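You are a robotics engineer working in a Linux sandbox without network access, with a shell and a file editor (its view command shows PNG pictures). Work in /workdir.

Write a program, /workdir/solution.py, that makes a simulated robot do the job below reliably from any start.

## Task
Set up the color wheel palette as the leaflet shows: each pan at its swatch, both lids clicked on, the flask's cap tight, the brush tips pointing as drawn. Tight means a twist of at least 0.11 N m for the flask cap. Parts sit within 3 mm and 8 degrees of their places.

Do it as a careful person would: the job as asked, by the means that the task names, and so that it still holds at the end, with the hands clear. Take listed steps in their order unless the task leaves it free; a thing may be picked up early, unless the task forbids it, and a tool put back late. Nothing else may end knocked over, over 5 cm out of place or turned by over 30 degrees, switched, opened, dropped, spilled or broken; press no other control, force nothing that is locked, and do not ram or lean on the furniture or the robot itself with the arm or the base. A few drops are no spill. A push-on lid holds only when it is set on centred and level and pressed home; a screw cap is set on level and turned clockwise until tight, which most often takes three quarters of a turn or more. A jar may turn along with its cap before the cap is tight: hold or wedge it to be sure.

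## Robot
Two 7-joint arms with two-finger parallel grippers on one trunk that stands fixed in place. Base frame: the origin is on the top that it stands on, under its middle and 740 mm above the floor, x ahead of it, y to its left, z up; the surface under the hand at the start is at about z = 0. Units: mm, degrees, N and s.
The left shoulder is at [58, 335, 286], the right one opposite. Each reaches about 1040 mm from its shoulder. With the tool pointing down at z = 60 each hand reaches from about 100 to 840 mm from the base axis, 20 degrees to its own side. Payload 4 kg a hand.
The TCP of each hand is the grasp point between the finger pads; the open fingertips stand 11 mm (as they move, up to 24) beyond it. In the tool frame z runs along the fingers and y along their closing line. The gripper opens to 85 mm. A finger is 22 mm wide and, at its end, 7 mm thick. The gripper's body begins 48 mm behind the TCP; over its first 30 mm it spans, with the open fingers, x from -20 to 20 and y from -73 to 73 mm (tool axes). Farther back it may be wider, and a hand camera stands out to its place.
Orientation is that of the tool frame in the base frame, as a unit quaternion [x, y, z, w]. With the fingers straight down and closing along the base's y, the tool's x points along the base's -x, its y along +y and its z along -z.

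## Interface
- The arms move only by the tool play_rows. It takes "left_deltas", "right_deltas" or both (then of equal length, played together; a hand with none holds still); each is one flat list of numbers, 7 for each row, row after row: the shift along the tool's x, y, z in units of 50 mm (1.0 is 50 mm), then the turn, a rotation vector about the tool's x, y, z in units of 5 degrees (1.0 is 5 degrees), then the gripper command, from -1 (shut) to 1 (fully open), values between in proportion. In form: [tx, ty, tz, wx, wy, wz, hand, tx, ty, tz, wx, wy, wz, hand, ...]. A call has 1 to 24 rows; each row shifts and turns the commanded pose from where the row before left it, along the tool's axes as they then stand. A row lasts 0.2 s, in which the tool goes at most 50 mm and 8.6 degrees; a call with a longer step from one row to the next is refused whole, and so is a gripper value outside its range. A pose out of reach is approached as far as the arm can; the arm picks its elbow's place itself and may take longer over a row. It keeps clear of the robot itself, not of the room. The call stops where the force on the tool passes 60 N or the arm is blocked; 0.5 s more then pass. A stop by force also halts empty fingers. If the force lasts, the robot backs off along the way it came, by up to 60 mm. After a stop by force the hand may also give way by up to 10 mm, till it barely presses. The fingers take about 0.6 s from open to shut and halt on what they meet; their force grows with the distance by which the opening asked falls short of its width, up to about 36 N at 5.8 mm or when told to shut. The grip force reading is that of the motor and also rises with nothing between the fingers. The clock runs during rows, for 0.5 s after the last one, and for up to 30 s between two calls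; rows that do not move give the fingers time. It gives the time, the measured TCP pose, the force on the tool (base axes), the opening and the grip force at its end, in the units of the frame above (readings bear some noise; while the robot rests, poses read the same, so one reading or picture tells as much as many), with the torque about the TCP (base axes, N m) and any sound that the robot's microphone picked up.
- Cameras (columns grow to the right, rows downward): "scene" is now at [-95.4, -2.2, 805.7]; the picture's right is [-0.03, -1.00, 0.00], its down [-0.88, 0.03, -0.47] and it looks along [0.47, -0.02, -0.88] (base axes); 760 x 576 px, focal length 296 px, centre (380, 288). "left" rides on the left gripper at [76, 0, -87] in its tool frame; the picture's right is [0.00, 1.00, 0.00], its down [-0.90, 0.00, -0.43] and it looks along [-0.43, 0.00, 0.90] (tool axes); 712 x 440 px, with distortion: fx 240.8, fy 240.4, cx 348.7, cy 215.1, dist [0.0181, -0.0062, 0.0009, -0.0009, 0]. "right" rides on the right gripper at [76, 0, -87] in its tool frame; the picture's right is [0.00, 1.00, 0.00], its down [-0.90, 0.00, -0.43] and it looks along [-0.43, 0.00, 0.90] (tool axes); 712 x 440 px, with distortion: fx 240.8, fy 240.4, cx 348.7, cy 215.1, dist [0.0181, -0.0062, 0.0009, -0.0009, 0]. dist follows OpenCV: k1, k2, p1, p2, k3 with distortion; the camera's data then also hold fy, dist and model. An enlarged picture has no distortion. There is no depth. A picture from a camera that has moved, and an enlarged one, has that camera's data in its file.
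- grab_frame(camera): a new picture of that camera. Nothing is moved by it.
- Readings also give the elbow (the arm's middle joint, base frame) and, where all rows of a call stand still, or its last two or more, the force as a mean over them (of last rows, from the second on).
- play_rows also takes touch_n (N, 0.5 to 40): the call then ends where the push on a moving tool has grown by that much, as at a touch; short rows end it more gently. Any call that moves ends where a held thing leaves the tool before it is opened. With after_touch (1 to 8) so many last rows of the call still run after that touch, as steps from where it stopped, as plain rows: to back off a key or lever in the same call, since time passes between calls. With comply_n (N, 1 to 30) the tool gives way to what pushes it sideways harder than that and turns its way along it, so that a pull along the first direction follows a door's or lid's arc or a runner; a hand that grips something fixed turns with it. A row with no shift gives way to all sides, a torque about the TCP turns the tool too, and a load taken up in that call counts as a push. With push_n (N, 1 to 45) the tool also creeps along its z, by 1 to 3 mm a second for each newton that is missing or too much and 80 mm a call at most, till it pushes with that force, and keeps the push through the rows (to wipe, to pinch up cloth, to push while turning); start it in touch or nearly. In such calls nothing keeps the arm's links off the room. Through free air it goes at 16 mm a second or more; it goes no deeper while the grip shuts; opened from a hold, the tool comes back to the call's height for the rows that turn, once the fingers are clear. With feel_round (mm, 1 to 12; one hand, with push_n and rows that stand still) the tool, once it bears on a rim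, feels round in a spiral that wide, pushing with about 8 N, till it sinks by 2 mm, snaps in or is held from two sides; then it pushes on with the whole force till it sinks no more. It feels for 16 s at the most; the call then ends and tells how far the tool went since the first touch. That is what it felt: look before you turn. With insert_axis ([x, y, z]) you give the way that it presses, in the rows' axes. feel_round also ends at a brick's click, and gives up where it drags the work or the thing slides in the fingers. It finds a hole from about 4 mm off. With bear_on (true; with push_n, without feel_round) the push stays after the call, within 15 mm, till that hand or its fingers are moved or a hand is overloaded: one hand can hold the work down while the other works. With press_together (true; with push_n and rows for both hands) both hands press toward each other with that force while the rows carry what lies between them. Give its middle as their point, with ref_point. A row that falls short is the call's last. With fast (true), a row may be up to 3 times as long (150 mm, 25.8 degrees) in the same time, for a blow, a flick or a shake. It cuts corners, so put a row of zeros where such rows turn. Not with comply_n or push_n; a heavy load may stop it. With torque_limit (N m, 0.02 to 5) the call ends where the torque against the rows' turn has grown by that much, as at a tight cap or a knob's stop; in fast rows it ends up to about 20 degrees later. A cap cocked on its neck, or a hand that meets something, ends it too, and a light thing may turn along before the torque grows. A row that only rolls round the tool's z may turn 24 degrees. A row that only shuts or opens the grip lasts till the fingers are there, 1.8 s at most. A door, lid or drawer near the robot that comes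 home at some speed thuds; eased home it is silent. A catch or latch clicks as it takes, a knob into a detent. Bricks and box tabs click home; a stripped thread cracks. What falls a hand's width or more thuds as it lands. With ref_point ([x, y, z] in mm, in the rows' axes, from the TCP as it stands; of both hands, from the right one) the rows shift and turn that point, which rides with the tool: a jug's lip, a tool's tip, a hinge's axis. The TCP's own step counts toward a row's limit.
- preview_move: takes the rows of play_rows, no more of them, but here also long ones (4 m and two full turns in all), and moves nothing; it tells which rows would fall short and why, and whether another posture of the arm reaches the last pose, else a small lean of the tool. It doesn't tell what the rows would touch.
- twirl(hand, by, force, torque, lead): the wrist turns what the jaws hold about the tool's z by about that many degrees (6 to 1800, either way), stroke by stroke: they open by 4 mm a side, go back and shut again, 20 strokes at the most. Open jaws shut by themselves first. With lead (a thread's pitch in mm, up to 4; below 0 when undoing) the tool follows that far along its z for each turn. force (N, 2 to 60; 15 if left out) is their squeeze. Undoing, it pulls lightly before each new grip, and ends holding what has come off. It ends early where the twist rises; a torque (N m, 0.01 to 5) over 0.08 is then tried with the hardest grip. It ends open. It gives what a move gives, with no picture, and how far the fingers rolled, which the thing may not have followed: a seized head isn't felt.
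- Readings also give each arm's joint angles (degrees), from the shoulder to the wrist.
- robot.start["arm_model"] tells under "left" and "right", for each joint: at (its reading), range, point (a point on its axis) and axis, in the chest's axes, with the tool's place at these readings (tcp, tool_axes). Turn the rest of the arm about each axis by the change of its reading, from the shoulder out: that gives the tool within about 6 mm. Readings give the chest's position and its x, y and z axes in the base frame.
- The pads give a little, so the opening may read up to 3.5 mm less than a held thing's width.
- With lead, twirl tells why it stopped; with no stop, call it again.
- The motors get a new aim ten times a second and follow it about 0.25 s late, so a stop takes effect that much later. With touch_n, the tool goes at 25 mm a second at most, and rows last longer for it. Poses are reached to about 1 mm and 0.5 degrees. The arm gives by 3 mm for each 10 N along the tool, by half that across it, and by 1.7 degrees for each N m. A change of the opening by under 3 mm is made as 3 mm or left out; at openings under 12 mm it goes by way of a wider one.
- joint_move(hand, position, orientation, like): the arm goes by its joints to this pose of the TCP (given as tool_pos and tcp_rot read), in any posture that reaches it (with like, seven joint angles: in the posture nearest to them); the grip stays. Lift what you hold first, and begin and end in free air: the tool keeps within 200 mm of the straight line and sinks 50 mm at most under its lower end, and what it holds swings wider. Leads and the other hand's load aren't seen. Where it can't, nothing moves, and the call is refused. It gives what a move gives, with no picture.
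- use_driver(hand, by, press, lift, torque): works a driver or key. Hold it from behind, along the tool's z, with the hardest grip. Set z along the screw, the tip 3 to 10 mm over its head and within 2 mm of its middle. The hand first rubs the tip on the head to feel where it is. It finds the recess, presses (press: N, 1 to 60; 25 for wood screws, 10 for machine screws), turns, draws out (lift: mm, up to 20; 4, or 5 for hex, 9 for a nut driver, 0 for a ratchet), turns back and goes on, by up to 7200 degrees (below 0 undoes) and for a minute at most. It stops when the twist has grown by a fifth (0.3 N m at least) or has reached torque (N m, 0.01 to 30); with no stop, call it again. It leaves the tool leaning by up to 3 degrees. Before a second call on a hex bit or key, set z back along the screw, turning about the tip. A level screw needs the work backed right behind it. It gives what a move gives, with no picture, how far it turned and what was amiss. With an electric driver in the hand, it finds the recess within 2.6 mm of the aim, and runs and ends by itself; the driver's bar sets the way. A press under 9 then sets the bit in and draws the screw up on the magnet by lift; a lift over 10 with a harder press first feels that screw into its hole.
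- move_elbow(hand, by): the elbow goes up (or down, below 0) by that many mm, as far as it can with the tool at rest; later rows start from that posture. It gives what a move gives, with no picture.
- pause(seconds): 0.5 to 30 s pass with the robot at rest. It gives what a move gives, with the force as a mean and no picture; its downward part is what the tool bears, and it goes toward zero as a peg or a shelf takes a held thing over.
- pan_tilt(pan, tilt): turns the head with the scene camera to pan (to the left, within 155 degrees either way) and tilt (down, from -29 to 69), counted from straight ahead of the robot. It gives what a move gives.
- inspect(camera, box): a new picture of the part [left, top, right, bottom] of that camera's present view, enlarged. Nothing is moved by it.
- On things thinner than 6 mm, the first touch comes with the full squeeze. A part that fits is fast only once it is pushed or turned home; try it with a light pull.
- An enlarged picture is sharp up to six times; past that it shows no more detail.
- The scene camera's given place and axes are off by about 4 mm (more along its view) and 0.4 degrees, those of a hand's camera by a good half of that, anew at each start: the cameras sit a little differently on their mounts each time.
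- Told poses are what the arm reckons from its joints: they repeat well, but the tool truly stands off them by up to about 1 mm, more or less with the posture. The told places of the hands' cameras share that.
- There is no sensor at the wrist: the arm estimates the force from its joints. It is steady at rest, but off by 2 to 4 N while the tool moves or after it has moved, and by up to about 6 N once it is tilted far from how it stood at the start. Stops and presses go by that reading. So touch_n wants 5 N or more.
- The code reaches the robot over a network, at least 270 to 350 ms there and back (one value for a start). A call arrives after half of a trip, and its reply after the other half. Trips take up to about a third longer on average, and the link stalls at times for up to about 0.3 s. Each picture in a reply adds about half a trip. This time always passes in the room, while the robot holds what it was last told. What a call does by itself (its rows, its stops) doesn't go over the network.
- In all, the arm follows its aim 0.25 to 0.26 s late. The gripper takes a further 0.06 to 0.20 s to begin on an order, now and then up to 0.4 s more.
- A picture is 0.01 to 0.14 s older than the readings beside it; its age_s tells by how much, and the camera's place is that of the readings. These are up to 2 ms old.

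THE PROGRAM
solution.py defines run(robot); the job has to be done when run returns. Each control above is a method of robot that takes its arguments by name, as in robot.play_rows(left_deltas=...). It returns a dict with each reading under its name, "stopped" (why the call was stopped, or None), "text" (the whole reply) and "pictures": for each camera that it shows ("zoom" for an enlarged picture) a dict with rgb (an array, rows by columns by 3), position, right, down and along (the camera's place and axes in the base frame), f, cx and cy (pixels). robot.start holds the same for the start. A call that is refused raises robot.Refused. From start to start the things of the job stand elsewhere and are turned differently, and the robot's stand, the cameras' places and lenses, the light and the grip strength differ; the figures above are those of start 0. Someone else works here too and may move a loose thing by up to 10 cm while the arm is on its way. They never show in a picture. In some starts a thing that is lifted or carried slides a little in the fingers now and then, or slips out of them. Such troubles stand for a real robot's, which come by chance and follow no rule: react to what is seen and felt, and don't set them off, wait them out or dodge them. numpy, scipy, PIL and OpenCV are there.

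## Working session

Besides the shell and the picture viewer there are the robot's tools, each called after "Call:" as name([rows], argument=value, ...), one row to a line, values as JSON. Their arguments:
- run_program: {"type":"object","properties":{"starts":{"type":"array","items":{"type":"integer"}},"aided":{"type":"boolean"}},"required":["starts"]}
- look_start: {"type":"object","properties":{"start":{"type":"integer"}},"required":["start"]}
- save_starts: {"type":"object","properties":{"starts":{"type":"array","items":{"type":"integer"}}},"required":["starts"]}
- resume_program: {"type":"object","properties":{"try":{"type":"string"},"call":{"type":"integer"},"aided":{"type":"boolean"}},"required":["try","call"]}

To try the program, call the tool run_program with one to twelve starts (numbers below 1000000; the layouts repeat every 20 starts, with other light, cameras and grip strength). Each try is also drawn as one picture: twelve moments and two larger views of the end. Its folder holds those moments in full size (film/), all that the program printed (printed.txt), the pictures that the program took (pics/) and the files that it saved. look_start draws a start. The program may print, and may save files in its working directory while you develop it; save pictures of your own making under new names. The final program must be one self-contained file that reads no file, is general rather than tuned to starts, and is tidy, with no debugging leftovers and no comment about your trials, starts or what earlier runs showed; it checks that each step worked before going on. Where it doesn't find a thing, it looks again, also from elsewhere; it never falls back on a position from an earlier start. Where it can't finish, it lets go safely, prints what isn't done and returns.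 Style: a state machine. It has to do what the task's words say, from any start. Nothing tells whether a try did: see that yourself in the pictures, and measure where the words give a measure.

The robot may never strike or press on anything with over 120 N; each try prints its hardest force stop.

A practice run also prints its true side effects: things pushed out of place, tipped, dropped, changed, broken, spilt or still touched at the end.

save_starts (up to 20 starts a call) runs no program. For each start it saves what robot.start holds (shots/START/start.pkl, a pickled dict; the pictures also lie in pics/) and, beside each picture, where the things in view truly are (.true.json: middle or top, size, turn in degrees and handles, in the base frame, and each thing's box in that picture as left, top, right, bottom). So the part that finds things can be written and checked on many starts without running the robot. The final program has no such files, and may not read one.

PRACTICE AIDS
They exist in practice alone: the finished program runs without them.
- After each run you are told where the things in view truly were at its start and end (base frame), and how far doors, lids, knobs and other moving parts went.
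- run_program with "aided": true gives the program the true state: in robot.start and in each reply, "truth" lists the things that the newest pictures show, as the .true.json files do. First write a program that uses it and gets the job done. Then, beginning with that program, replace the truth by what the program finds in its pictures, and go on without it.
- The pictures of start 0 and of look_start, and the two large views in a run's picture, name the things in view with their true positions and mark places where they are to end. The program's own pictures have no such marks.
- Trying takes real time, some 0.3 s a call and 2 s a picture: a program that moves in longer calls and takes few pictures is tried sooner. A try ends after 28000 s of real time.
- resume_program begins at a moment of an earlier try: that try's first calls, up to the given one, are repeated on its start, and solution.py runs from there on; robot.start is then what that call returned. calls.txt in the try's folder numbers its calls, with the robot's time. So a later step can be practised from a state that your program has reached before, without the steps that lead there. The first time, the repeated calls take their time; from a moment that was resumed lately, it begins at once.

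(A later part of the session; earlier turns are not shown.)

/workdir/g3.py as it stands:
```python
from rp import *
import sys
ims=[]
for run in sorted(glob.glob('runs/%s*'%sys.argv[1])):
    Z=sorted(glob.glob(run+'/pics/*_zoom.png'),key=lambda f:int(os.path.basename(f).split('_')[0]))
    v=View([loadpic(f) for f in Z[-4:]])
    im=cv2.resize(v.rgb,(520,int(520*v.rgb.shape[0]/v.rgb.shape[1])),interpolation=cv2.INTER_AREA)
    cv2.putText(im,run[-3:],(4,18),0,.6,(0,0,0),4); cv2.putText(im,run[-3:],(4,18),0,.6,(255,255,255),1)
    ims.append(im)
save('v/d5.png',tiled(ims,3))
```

Call:
run_program(starts=[1400,1401,1402,1403,1404,1405,1406,1407,1408,1409])

```text
start 1400: the program ran to its end; ended at 899 s after 479 calls; force stops 0; side effects: none; picture: runs/032_start1400/film.png
truly, at the start (base frame, mm): lemon whole pan middle [296.0, 283.0, 12.0], turned 175.0 degrees; ochre whole pan middle [240.0, 247.0, 12.0], turned 3.0 degrees; orange whole pan middle [420.0, 257.0, 12.0], turned 91.0 degrees; scarlet whole pan middle [426.0, 195.0, 12.0], turned -6.0 degrees; rose whole pan middle [349.0, 190.0, 12.0], turned -116.0 degrees; violet whole pan middle [204.0, 371.0, 6.0], turned -98.0 degrees; ultramarine whole pan middle [364.0, 247.0, 12.0], turned 0.0 degrees; turquoise whole pan middle [240.0, 195.0, 12.0], turned 5.0 degrees; sap green whole pan middle [302.0, 195.0, 12.0], turned 0.0 degrees; umber whole pan middle [240.0, 299.0, 12.0], turned 4.0 degrees; gray whole pan middle [412.0, 301.0, 12.0], turned -159.0 degrees; black whole pan middle [351.0, 305.0, 12.0], turned -153.0 degrees; dipper cup middle [240.0, -220.0, 18.0], turned -90.0 degrees; dipper cup middle [155.0, -306.0, 12.0], turned 20.0 degrees; square water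 flask middle [383.0, -220.0, 33.0], turned -87.0 degrees; red travel brush middle [445.0, -253.0, 23.0], turned -160.0 degrees
truly, at the end (base frame, mm): lemon whole pan middle [428.0, 23.0, 29.0], turned 180.0 degrees; ochre whole pan middle [417.0, -21.0, 29.0], turned -30.0 degrees; orange whole pan middle [385.0, -53.0, 29.0], turned 120.0 degrees; scarlet whole pan middle [341.0, -65.0, 29.0], turned 90.0 degrees; rose whole pan middle [296.0, -53.0, 29.0], turned -120.0 degrees; violet whole pan middle [264.0, -20.0, 29.0], turned -150.0 degrees; ultramarine whole pan middle [252.0, 23.0, 29.0], turned 0.0 degrees; turquoise whole pan middle [264.0, 67.0, 29.0], turned -30.0 degrees; sap green whole pan middle [296.0, 99.0, 29.0], turned -60.0 degrees; umber whole pan middle [340.0, 111.0, 29.0], turned 90.0 degrees; gray whole pan middle [383.0, 99.0, 29.0], turned -120.0 degrees; black whole pan middle [416.0, 67.0, 29.0], turned -149.0 degrees; dipper cup middle [340.0, 69.0, 35.0], turned -44.0 degrees; dipper cup middle [340.0, -23.0, 35.0], turned 20.0 degrees; square water flask middle [340.0, 23.0, 50.0], turned -90.0 degrees; red travel brush middle [329.0, -118.0, 35.0], turned 52.0 degrees
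right cup, carry: it slipped out of the fingers
The palette is set up.

start 1401: the program ran to its end; ended at 913 s after 466 calls; force stops 0; side effects: none; picture: runs/032_start1401/film.png
truly, at the start (base frame, mm): lemon whole pan middle [252.0, 347.0, 12.0], turned 4.0 degrees; ochre whole pan middle [190.0, 347.0, 12.0], turned 3.0 degrees; orange whole pan middle [376.0, 347.0, 12.0], turned -3.0 degrees; scarlet whole pan middle [376.0, 295.0, 12.0], turned -6.0 degrees; rose whole pan middle [314.0, 295.0, 12.0], turned 0.0 degrees; violet whole pan middle [257.0, 439.0, 9.0], turned -26.0 degrees; ultramarine whole pan middle [314.0, 347.0, 12.0], turned 0.0 degrees; turquoise whole pan middle [190.0, 295.0, 12.0], turned 5.0 degrees; sap green whole pan middle [252.0, 295.0, 12.0], turned 0.0 degrees; umber whole pan middle [193.0, 433.0, 11.0], turned -54.0 degrees; gray whole pan middle [376.0, 399.0, 12.0], turned 1.0 degrees; black whole pan middle [314.0, 399.0, 12.0], turned 2.0 degrees; dipper cup middle [299.0, -292.0, 12.0], turned 69.0 degrees; dipper cup middle [59.0, -176.0, 12.0], turned -143.0 degrees; square water flask middle [333.0, -120.0, 33.0], turned -87.0 degrees; red travel brush middle [395.0, -153.0, 23.0], turned -160.0 degrees
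truly, at the end (base frame, mm): lemon whole pan middle [378.0, 123.0, 29.0], turned 0.0 degrees; ochre whole pan middle [366.0, 79.0, 29.0], turned -29.0 degrees; orange whole pan middle [335.0, 46.0, 29.0], turned -60.0 degrees; scarlet whole pan middle [290.0, 34.0, 29.0], turned 90.0 degrees; rose whole pan middle [246.0, 47.0, 29.0], turned 60.0 degrees; violet whole pan middle [214.0, 80.0, 29.0], turned -150.0 degrees; ultramarine whole pan middle [202.0, 123.0, 29.0], turned 0.0 degrees; turquoise whole pan middle [214.0, 167.0, 29.0], turned -30.0 degrees; sap green whole pan middle [246.0, 200.0, 29.0], turned -60.0 degrees; umber whole pan middle [291.0, 211.0, 29.0], turned 90.0 degrees; gray whole pan middle [335.0, 199.0, 29.0], turned 60.0 degrees; black whole pan middle [367.0, 167.0, 29.0], turned 30.0 degrees; dipper cup middle [290.0, 77.0, 35.0], turned 72.0 degrees; dipper cup middle [290.0, 170.0, 35.0], turned -139.0 degrees; square water flask middle [290.0, 123.0, 50.0], turned -90.0 degrees; red travel brush middle [278.0, -18.0, 35.0], turned 57.0 degrees
ultramarine pan, grasp: it is not where it was seen
The palette is set up.

start 1402: the program ran to its end; ended at 908 s after 469 calls; force stops 0; side effects: none; picture: runs/032_start1402/film.png
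truly, at the start (base frame, mm): lemon whole pan middle [315.0, 294.0, 12.0], turned -16.0 degrees; ochre whole pan middle [240.0, 297.0, 12.0], turned 3.0 degrees; orange whole pan middle [426.0, 297.0, 12.0], turned -3.0 degrees; scarlet whole pan middle [426.0, 245.0, 12.0], turned -6.0 degrees; rose whole pan middle [364.0, 245.0, 12.0], turned 0.0 degrees; violet whole pan middle [278.0, 422.0, 6.0], turned 163.0 degrees; ultramarine whole pan middle [364.0, 297.0, 12.0], turned 0.0 degrees; turquoise whole pan middle [240.0, 245.0, 12.0], turned 5.0 degrees; sap green whole pan middle [302.0, 245.0, 12.0], turned 0.0 degrees; umber whole pan middle [217.0, 386.0, 10.0], turned -46.0 degrees; gray whole pan middle [444.0, 356.0, 12.0], turned -172.0 degrees; black whole pan middle [354.0, 355.0, 12.0], turned -167.0 degrees; dipper cup middle [115.0, -161.0, 12.0], turned 63.0 degrees; dipper cup middle [110.0, -252.0, 12.0], turned 102.0 degrees; square water flask middle [383.0, -170.0, 33.0], turned -87.0 degrees; red travel brush middle [445.0, -203.0, 23.0], turned -156.0 degrees
truly, at the end (base frame, mm): lemon whole pan middle [428.0, 73.0, 29.0], turned 0.0 degrees; ochre whole pan middle [416.0, 29.0, 29.0], turned -30.0 degrees; orange whole pan middle [385.0, -3.0, 29.0], turned -60.0 degrees; scarlet whole pan middle [340.0, -15.0, 29.0], turned 90.0 degrees; rose whole pan middle [296.0, -4.0, 29.0], turned 60.0 degrees; violet whole pan middle [265.0, 29.0, 29.0], turned -150.0 degrees; ultramarine whole pan middle [252.0, 73.0, 29.0], turned 0.0 degrees; turquoise whole pan middle [263.0, 117.0, 29.0], turned -30.0 degrees; sap green whole pan middle [296.0, 149.0, 29.0], turned -60.0 degrees; umber whole pan middle [340.0, 161.0, 29.0],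 turned -90.0 degrees; gray whole pan middle [385.0, 150.0, 29.0], turned -120.0 degrees; black whole pan middle [417.0, 117.0, 29.0], turned -150.0 degrees; dipper cup middle [340.0, 119.0, 35.0], turned 17.0 degrees; dipper cup middle [340.0, 27.0, 35.0], turned 92.0 degrees; square water flask middle [340.0, 73.0, 50.0], turned -89.0 degrees; red travel brush middle [329.0, -68.0, 35.0], turned 44.0 degrees
The palette is set up.

start 1403: the program ran to its end; ended at 853 s after 444 calls; force stops 0; side effects: none; picture: runs/032_start1403/film.png
truly, at the start (base frame, mm): lemon whole pan middle [250.0, 317.0, 12.0], turned 159.0 degrees; ochre whole pan middle [190.0, 297.0, 12.0], turned 3.0 degrees; orange whole pan middle [407.0, 302.0, 12.0], turned 17.0 degrees; scarlet whole pan middle [389.0, 248.0, 12.0], turned -32.0 degrees; rose whole pan middle [314.0, 245.0, 12.0], turned 0.0 degrees; violet whole pan middle [260.0, 387.0, 10.0], turned 40.0 degrees; ultramarine whole pan middle [314.0, 297.0, 12.0], turned 0.0 degrees; turquoise whole pan middle [190.0, 245.0, 12.0], turned 5.0 degrees; sap green whole pan middle [252.0, 245.0, 12.0], turned 0.0 degrees; umber whole pan middle [190.0, 349.0, 12.0], turned 4.0 degrees; gray whole pan middle [376.0, 349.0, 12.0], turned 1.0 degrees; black whole pan middle [314.0, 349.0, 12.0], turned 2.0 degrees; dipper cup middle [97.0, -167.0, 12.0], turned -128.0 degrees; dipper cup middle [94.0, -245.0, 12.0], turned 176.0 degrees; square water flask middle [333.0, -170.0, 33.0], turned -87.0 degrees; red travel brush middle [395.0, -203.0, 23.0], turned -160.0 degrees
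truly, at the end (base frame, mm): lemon whole pan middle [378.0, 73.0, 29.0], turned -180.0 degrees; ochre whole pan middle [366.0, 29.0, 29.0], turned -31.0 degrees; orange whole pan middle [334.0, -4.0, 29.0], turned -60.0 degrees; scarlet whole pan middle [290.0, -15.0, 29.0], turned -90.0 degrees; rose whole pan middle [246.0, -3.0, 29.0], turned 60.0 degrees; violet whole pan middle [213.0, 28.0, 29.0], turned 30.0 degrees; ultramarine whole pan middle [202.0, 73.0, 29.0], turned 0.0 degrees; turquoise whole pan middle [214.0, 117.0, 29.0], turned -30.0 degrees; sap green whole pan middle [246.0, 149.0, 29.0], turned -60.0 degrees; umber whole pan middle [289.0, 160.0, 29.0], turned -90.0 degrees; gray whole pan middle [334.0, 149.0, 29.0], turned 60.0 degrees; black whole pan middle [367.0, 117.0, 29.0], turned 30.0 degrees; dipper cup middle [290.0, 119.0, 35.0], turned 162.0 degrees; dipper cup middle [289.0, 26.0, 35.0], turned 167.0 degrees; square water flask middle [290.0, 73.0, 50.0], turned -90.0 degrees; red travel brush middle [278.0, -68.0, 35.0], turned 55.0 degrees
The palette is set up.

start 1404: the program ran to its end; ended at 869 s after 448 calls; force stops 0; side effects: none; picture: runs/032_start1404/film.png
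truly, at the start (base frame, mm): lemon whole pan middle [302.0, 247.0, 12.0], turned 4.0 degrees; ochre whole pan middle [240.0, 247.0, 12.0], turned 3.0 degrees; orange whole pan middle [426.0, 247.0, 12.0], turned -3.0 degrees; scarlet whole pan middle [426.0, 195.0, 12.0], turned -6.0 degrees; rose whole pan middle [364.0, 195.0, 12.0], turned 0.0 degrees; violet whole pan middle [313.0, 299.0, 12.0], turned -177.0 degrees; ultramarine whole pan middle [379.0, 248.0, 12.0], turned -55.0 degrees; turquoise whole pan middle [240.0, 195.0, 12.0], turned 5.0 degrees; sap green whole pan middle [302.0, 195.0, 12.0], turned 0.0 degrees; umber whole pan middle [255.0, 337.0, 9.0], turned 178.0 degrees; gray whole pan middle [426.0, 299.0, 12.0], turned 1.0 degrees; black whole pan middle [377.0, 298.0, 12.0], turned -64.0 degrees; dipper cup middle [240.0, -220.0, 18.0], turned -90.0 degrees; dipper cup middle [201.0, -279.0, 17.0], turned 67.0 degrees; square water flask middle [383.0, -220.0, 33.0], turned -87.0 degrees; red travel brush middle [445.0, -253.0, 23.0], turned -161.0 degrees
truly, at the end (base frame, mm): lemon whole pan middle [428.0, 23.0, 29.0], turned 0.0 degrees; ochre whole pan middle [416.0, -20.0, 29.0], turned -30.0 degrees; orange whole pan middle [385.0, -54.0, 29.0], turned -60.0 degrees; scarlet whole pan middle [340.0, -66.0, 29.0], turned 90.0 degrees; rose whole pan middle [296.0, -53.0, 29.0], turned 60.0 degrees; violet whole pan middle [264.0, -21.0, 29.0], turned -150.0 degrees; ultramarine whole pan middle [253.0, 23.0, 29.0], turned 0.0 degrees; turquoise whole pan middle [264.0, 67.0, 29.0], turned -30.0 degrees; sap green whole pan middle [296.0, 99.0, 29.0], turned -60.0 degrees; umber whole pan middle [341.0, 111.0, 29.0],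 turned 90.0 degrees; gray whole pan middle [384.0, 99.0, 29.0], turned 61.0 degrees; black whole pan middle [416.0, 66.0, 29.0], turned -150.0 degrees; dipper cup middle [340.0, 70.0, 35.0], turned -84.0 degrees; dipper cup middle [340.0, -23.0, 35.0], turned 77.0 degrees; square water flask middle [340.0, 24.0, 50.0], turned -90.0 degrees; red travel brush middle [328.0, -117.0, 35.0], turned -90.0 degrees
The palette is set up.

start 1405: the program ran to its end; ended at 1027 s after 524 calls; force stops 0; side effects: none; picture: runs/032_start1405/film.png
truly, at the start (base frame, mm): lemon whole pan middle [278.0, 157.0, 12.0], turned 78.0 degrees; ochre whole pan middle [210.0, 160.0, 12.0], turned -172.0 degrees; orange whole pan middle [426.0, 147.0, 12.0], turned -3.0 degrees; scarlet whole pan middle [418.0, 78.0, 12.0], turned 103.0 degrees; rose whole pan middle [375.0, 88.0, 12.0], turned 117.0 degrees; violet whole pan middle [283.0, 269.0, 6.0], turned 85.0 degrees; ultramarine whole pan middle [364.0, 147.0, 12.0], turned 0.0 degrees; turquoise whole pan middle [240.0, 95.0, 12.0], turned 5.0 degrees; sap green whole pan middle [302.0, 95.0, 12.0], turned 0.0 degrees; umber whole pan middle [173.0, 220.0, 6.0], turned 150.0 degrees; gray whole pan middle [426.0, 199.0, 12.0], turned 1.0 degrees; black whole pan middle [364.0, 199.0, 12.0], turned 2.0 degrees; dipper cup middle [201.0, -321.0, 17.0], turned -55.0 degrees; square water flask middle [383.0, -320.0, 33.0], turned -87.0 degrees; red travel brush middle [445.0, -353.0, 23.0], turned -155.0 degrees; green travel brush middle [485.0, -356.0, 23.0], turned -95.0 degrees
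truly, at the end (base frame, mm): lemon whole pan middle [428.0, -77.0, 29.0], turned 0.0 degrees; ochre whole pan middle [416.0, -120.0, 29.0], turned 150.0 degrees; orange whole pan middle [385.0, -153.0, 29.0], turned -60.0 degrees; scarlet whole pan middle [341.0, -164.0, 29.0], turned 90.0 degrees; rose whole pan middle [296.0, -153.0, 29.0], turned 61.0 degrees; violet whole pan middle [264.0, -121.0, 29.0], turned 31.0 degrees; ultramarine whole pan middle [252.0, -78.0, 29.0], turned 0.0 degrees; turquoise whole pan middle [264.0, -33.0, 29.0], turned -30.0 degrees; sap green whole pan middle [296.0, 0.0, 29.0], turned -60.0 degrees; umber whole pan middle [340.0, 11.0, 29.0], turned -90.0 degrees; gray whole pan middle [384.0, -1.0, 29.0], turned 60.0 degrees; black whole pan middle [416.0, -32.0, 29.0], turned 30.0 degrees; dipper cup middle [340.0, -30.0, 35.0], turned -74.0 degrees; dipper cup middle [339.0, -123.0, 35.0], turned -82.0 degrees; square water flask middle [340.0, -77.0, 50.0], turned -90.0 degrees; red travel brush middle [328.0, -218.0, 35.0], turned 56.0 degrees
gray pan, carry: it slipped out of the fingers
flask's cap, seat: it has slid too far in the fingers
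The palette is set up.

start 1406: the program ran to its end; ended at 851 s after 461 calls; force stops 0; side effects: none; picture: runs/032_start1406/film.png
truly, at the start (base frame, mm): lemon whole pan middle [302.0, 297.0, 12.0], turned 4.0 degrees; ochre whole pan middle [205.0, 334.0, 11.0], turned 169.0 degrees; orange whole pan middle [426.0, 297.0, 12.0], turned -3.0 degrees; scarlet whole pan middle [417.0, 228.0, 12.0], turned 174.0 degrees; rose whole pan middle [364.0, 245.0, 12.0], turned 0.0 degrees; violet whole pan middle [302.0, 349.0, 12.0], turned -6.0 degrees; ultramarine whole pan middle [364.0, 297.0, 12.0], turned 0.0 degrees; turquoise whole pan middle [240.0, 245.0, 12.0], turned 5.0 degrees; sap green whole pan middle [302.0, 245.0, 12.0], turned 0.0 degrees; umber whole pan middle [228.0, 416.0, 6.0], turned 93.0 degrees; gray whole pan middle [441.0, 349.0, 12.0], turned -69.0 degrees; black whole pan middle [364.0, 349.0, 12.0], turned 2.0 degrees; dipper cup middle [290.0, -344.0, 12.0], turned -174.0 degrees; dipper cup middle [103.0, -237.0, 12.0], turned -110.0 degrees; square water flask middle [383.0, -170.0, 33.0], turned -87.0 degrees; red travel brush middle [445.0, -203.0, 23.0], turned -157.0 degrees
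truly, at the end (base frame, mm): lemon whole pan middle [427.0, 73.0, 29.0], turned 0.0 degrees; ochre whole pan middle [417.0, 29.0, 29.0], turned 151.0 degrees; orange whole pan middle [383.0, -3.0, 29.0], turned -60.0 degrees; scarlet whole pan middle [340.0, -15.0, 29.0], turned 90.0 degrees; rose whole pan middle [296.0, -4.0, 29.0], turned 60.0 degrees; violet whole pan middle [264.0, 29.0, 29.0], turned 31.0 degrees; ultramarine whole pan middle [252.0, 73.0, 29.0], turned 0.0 degrees; turquoise whole pan middle [263.0, 117.0, 29.0], turned -30.0 degrees; sap green whole pan middle [297.0, 150.0, 29.0], turned -60.0 degrees; umber whole pan middle [340.0, 162.0, 29.0], turned 90.0 degrees; gray whole pan middle [384.0, 149.0, 29.0], turned -120.0 degrees; black whole pan middle [417.0, 118.0, 29.0], turned 30.0 degrees; dipper cup middle [339.0, 27.0, 35.0], turned 161.0 degrees; dipper cup middle [340.0, 119.0, 35.0], turned 178.0 degrees; square water flask middle [340.0, 73.0, 50.0], turned -90.0 degrees; red travel brush middle [329.0, -67.0, 35.0], turned 51.0 degrees
The palette is set up.

start 1407: the program ran to its end; ended at 982 s after 486 calls; force stops 0; side effects: none; picture: runs/032_start1407/film.png
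truly, at the start (base frame, mm): lemon whole pan middle [302.0, 347.0, 12.0], turned 4.0 degrees; ochre whole pan middle [240.0, 347.0, 12.0], turned 3.0 degrees; orange whole pan middle [426.0, 347.0, 12.0], turned -3.0 degrees; scarlet whole pan middle [445.0, 280.0, 12.0], turned 121.0 degrees; rose whole pan middle [373.0, 300.0, 12.0], turned 57.0 degrees; violet whole pan middle [281.0, 440.0, 9.0], turned 115.0 degrees; ultramarine whole pan middle [364.0, 347.0, 12.0], turned 0.0 degrees; turquoise whole pan middle [240.0, 295.0, 12.0], turned 5.0 degrees; sap green whole pan middle [302.0, 295.0, 12.0], turned 0.0 degrees; gray whole pan middle [426.0, 399.0, 12.0], turned 1.0 degrees; black whole pan middle [364.0, 399.0, 12.0], turned 2.0 degrees; dipper cup middle [90.0, -125.0, 12.0], turned -145.0 degrees; dipper cup middle [100.0, -204.0, 12.0], turned 63.0 degrees; square water flask middle [383.0, -120.0, 33.0], turned -87.0 degrees; red travel brush middle [445.0, -153.0, 23.0], turned -155.0 degrees; green travel brush middle [485.0, -156.0, 23.0], turned -95.0 degrees
truly, at the end (base frame, mm): lemon whole pan middle [428.0, 123.0, 29.0], turned 0.0 degrees; ochre whole pan middle [416.0, 79.0, 29.0], turned -30.0 degrees; orange whole pan middle [384.0, 47.0, 29.0], turned -60.0 degrees; scarlet whole pan middle [341.0, 35.0, 29.0], turned 89.0 degrees; rose whole pan middle [296.0, 47.0, 29.0], turned 60.0 degrees; violet whole pan middle [264.0, 79.0, 29.0], turned -150.0 degrees; ultramarine whole pan middle [253.0, 122.0, 29.0], turned 0.0 degrees; turquoise whole pan middle [264.0, 167.0, 29.0], turned -30.0 degrees; sap green whole pan middle [295.0, 200.0, 29.0], turned -60.0 degrees; umber whole pan middle [339.0, 212.0, 29.0],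 turned -90.0 degrees; gray whole pan middle [384.0, 199.0, 29.0], turned 60.0 degrees; black whole pan middle [416.0, 168.0, 29.0], turned 30.0 degrees; dipper cup middle [340.0, 169.0, 35.0], turned -161.0 degrees; dipper cup middle [340.0, 77.0, 35.0], turned 66.0 degrees; square water flask middle [340.0, 123.0, 50.0], turned -89.0 degrees; red travel brush middle [328.0, -17.0, 35.0], turned -90.0 degrees
The palette is set up.

start 1408: the program ran to its end; ended at 977 s after 495 calls; force stops 0; side effects: none; picture: runs/032_start1408/film.png
truly, at the start (base frame, mm): lemon whole pan middle [302.0, 147.0, 12.0], turned 4.0 degrees; ochre whole pan middle [235.0, 168.0, 12.0], turned -175.0 degrees; orange whole pan middle [412.0, 161.0, 12.0], turned 20.0 degrees; scarlet whole pan middle [426.0, 95.0, 12.0], turned -6.0 degrees; rose whole pan middle [364.0, 95.0, 12.0], turned 0.0 degrees; violet whole pan middle [328.0, 273.0, 6.0], turned -109.0 degrees; ultramarine whole pan middle [364.0, 147.0, 12.0], turned 0.0 degrees; turquoise whole pan middle [240.0, 95.0, 12.0], turned 5.0 degrees; sap green whole pan middle [302.0, 95.0, 12.0], turned 0.0 degrees; umber whole pan middle [232.0, 289.0, 6.0], turned 47.0 degrees; gray whole pan middle [426.0, 199.0, 12.0], turned 1.0 degrees; black whole pan middle [364.0, 199.0, 12.0], turned 2.0 degrees; dipper cup middle [181.0, -313.0, 12.0], turned -48.0 degrees; dipper cup middle [166.0, -455.0, 12.0], turned -152.0 degrees; square water flask middle [383.0, -320.0, 33.0], turned -87.0 degrees; red travel brush middle [445.0, -353.0, 23.0], turned -155.0 degrees
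truly, at the end (base frame, mm): lemon whole pan middle [427.0, -77.0, 29.0], turned 0.0 degrees; ochre whole pan middle [416.0, -121.0, 29.0], turned 150.0 degrees; orange whole pan middle [384.0, -154.0, 29.0], turned -60.0 degrees; scarlet whole pan middle [341.0, -165.0, 29.0], turned 90.0 degrees; rose whole pan middle [296.0, -153.0, 29.0], turned 60.0 degrees; violet whole pan middle [263.0, -121.0, 29.0], turned -150.0 degrees; ultramarine whole pan middle [252.0, -77.0, 29.0], turned 0.0 degrees; turquoise whole pan middle [264.0, -33.0, 29.0], turned -30.0 degrees; sap green whole pan middle [296.0, 0.0, 29.0], turned -60.0 degrees; umber whole pan middle [340.0, 11.0, 29.0], turned 91.0 degrees; gray whole pan middle [384.0, -1.0, 29.0], turned 60.0 degrees; black whole pan middle [416.0, -33.0, 29.0], turned 30.0 degrees; dipper cup middle [340.0, -31.0, 35.0], turned -53.0 degrees; dipper cup middle [340.0, -123.0, 35.0], turned -151.0 degrees; square water flask middle [340.0, -77.0, 50.0], turned -90.0 degrees; red travel brush middle [327.0, -218.0, 35.0], turned 62.0 degrees
The palette is set up.

start 1409: the program ran to its end; ended at 953 s after 472 calls; force stops 0; side effects: none; picture: runs/032_start1409/film.png
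truly, at the start (base frame, mm): lemon whole pan middle [302.0, 347.0, 12.0], turned 4.0 degrees; ochre whole pan middle [204.0, 347.0, 11.0], turned 57.0 degrees; orange whole pan middle [426.0, 347.0, 12.0], turned -3.0 degrees; scarlet whole pan middle [426.0, 295.0, 12.0], turned -6.0 degrees; rose whole pan middle [364.0, 295.0, 12.0], turned 0.0 degrees; violet whole pan middle [302.0, 399.0, 12.0], turned -6.0 degrees; ultramarine whole pan middle [364.0, 347.0, 12.0], turned 0.0 degrees; turquoise whole pan middle [240.0, 295.0, 12.0], turned 5.0 degrees; sap green whole pan middle [302.0, 295.0, 12.0], turned 0.0 degrees; umber whole pan middle [233.0, 422.0, 12.0], turned -5.0 degrees; gray whole pan middle [426.0, 399.0, 12.0], turned 1.0 degrees; black whole pan middle [364.0, 399.0, 12.0], turned 2.0 degrees; dipper cup middle [140.0, -131.0, 12.0], turned -153.0 degrees; dipper cup middle [117.0, -202.0, 12.0], turned -147.0 degrees; square water flask middle [383.0, -120.0, 33.0], turned -87.0 degrees; red travel brush middle [445.0, -153.0, 23.0], turned -162.0 degrees
truly, at the end (base frame, mm): lemon whole pan middle [429.0, 124.0, 29.0], turned 1.0 degrees; ochre whole pan middle [416.0, 79.0, 29.0], turned 150.0 degrees; orange whole pan middle [384.0, 46.0, 29.0], turned -60.0 degrees; scarlet whole pan middle [341.0, 35.0, 29.0], turned 90.0 degrees; rose whole pan middle [296.0, 48.0, 29.0], turned 60.0 degrees; violet whole pan middle [263.0, 79.0, 29.0], turned 30.0 degrees; ultramarine whole pan middle [252.0, 123.0, 29.0], turned 0.0 degrees; turquoise whole pan middle [264.0, 168.0, 29.0], turned -30.0 degrees; sap green whole pan middle [296.0, 199.0, 29.0], turned -60.0 degrees; umber whole pan middle [339.0, 211.0, 29.0], turned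 90.0 degrees; gray whole pan middle [384.0, 200.0, 29.0], turned 60.0 degrees; black whole pan middle [417.0, 167.0, 29.0], turned 30.0 degrees; dipper cup middle [340.0, 169.0, 35.0], turned -167.0 degrees; dipper cup middle [340.0, 77.0, 35.0], turned -135.0 degrees; square water flask middle [340.0, 123.0, 50.0], turned -89.0 degrees; red travel brush middle [329.0, -17.0, 35.0], turned -89.0 degrees
left cup's lid, grasp: it is not where it was seen
The palette is set up.
```

```bash
cd /workdir; python g3.py 032_
```

```text
(no output)
```

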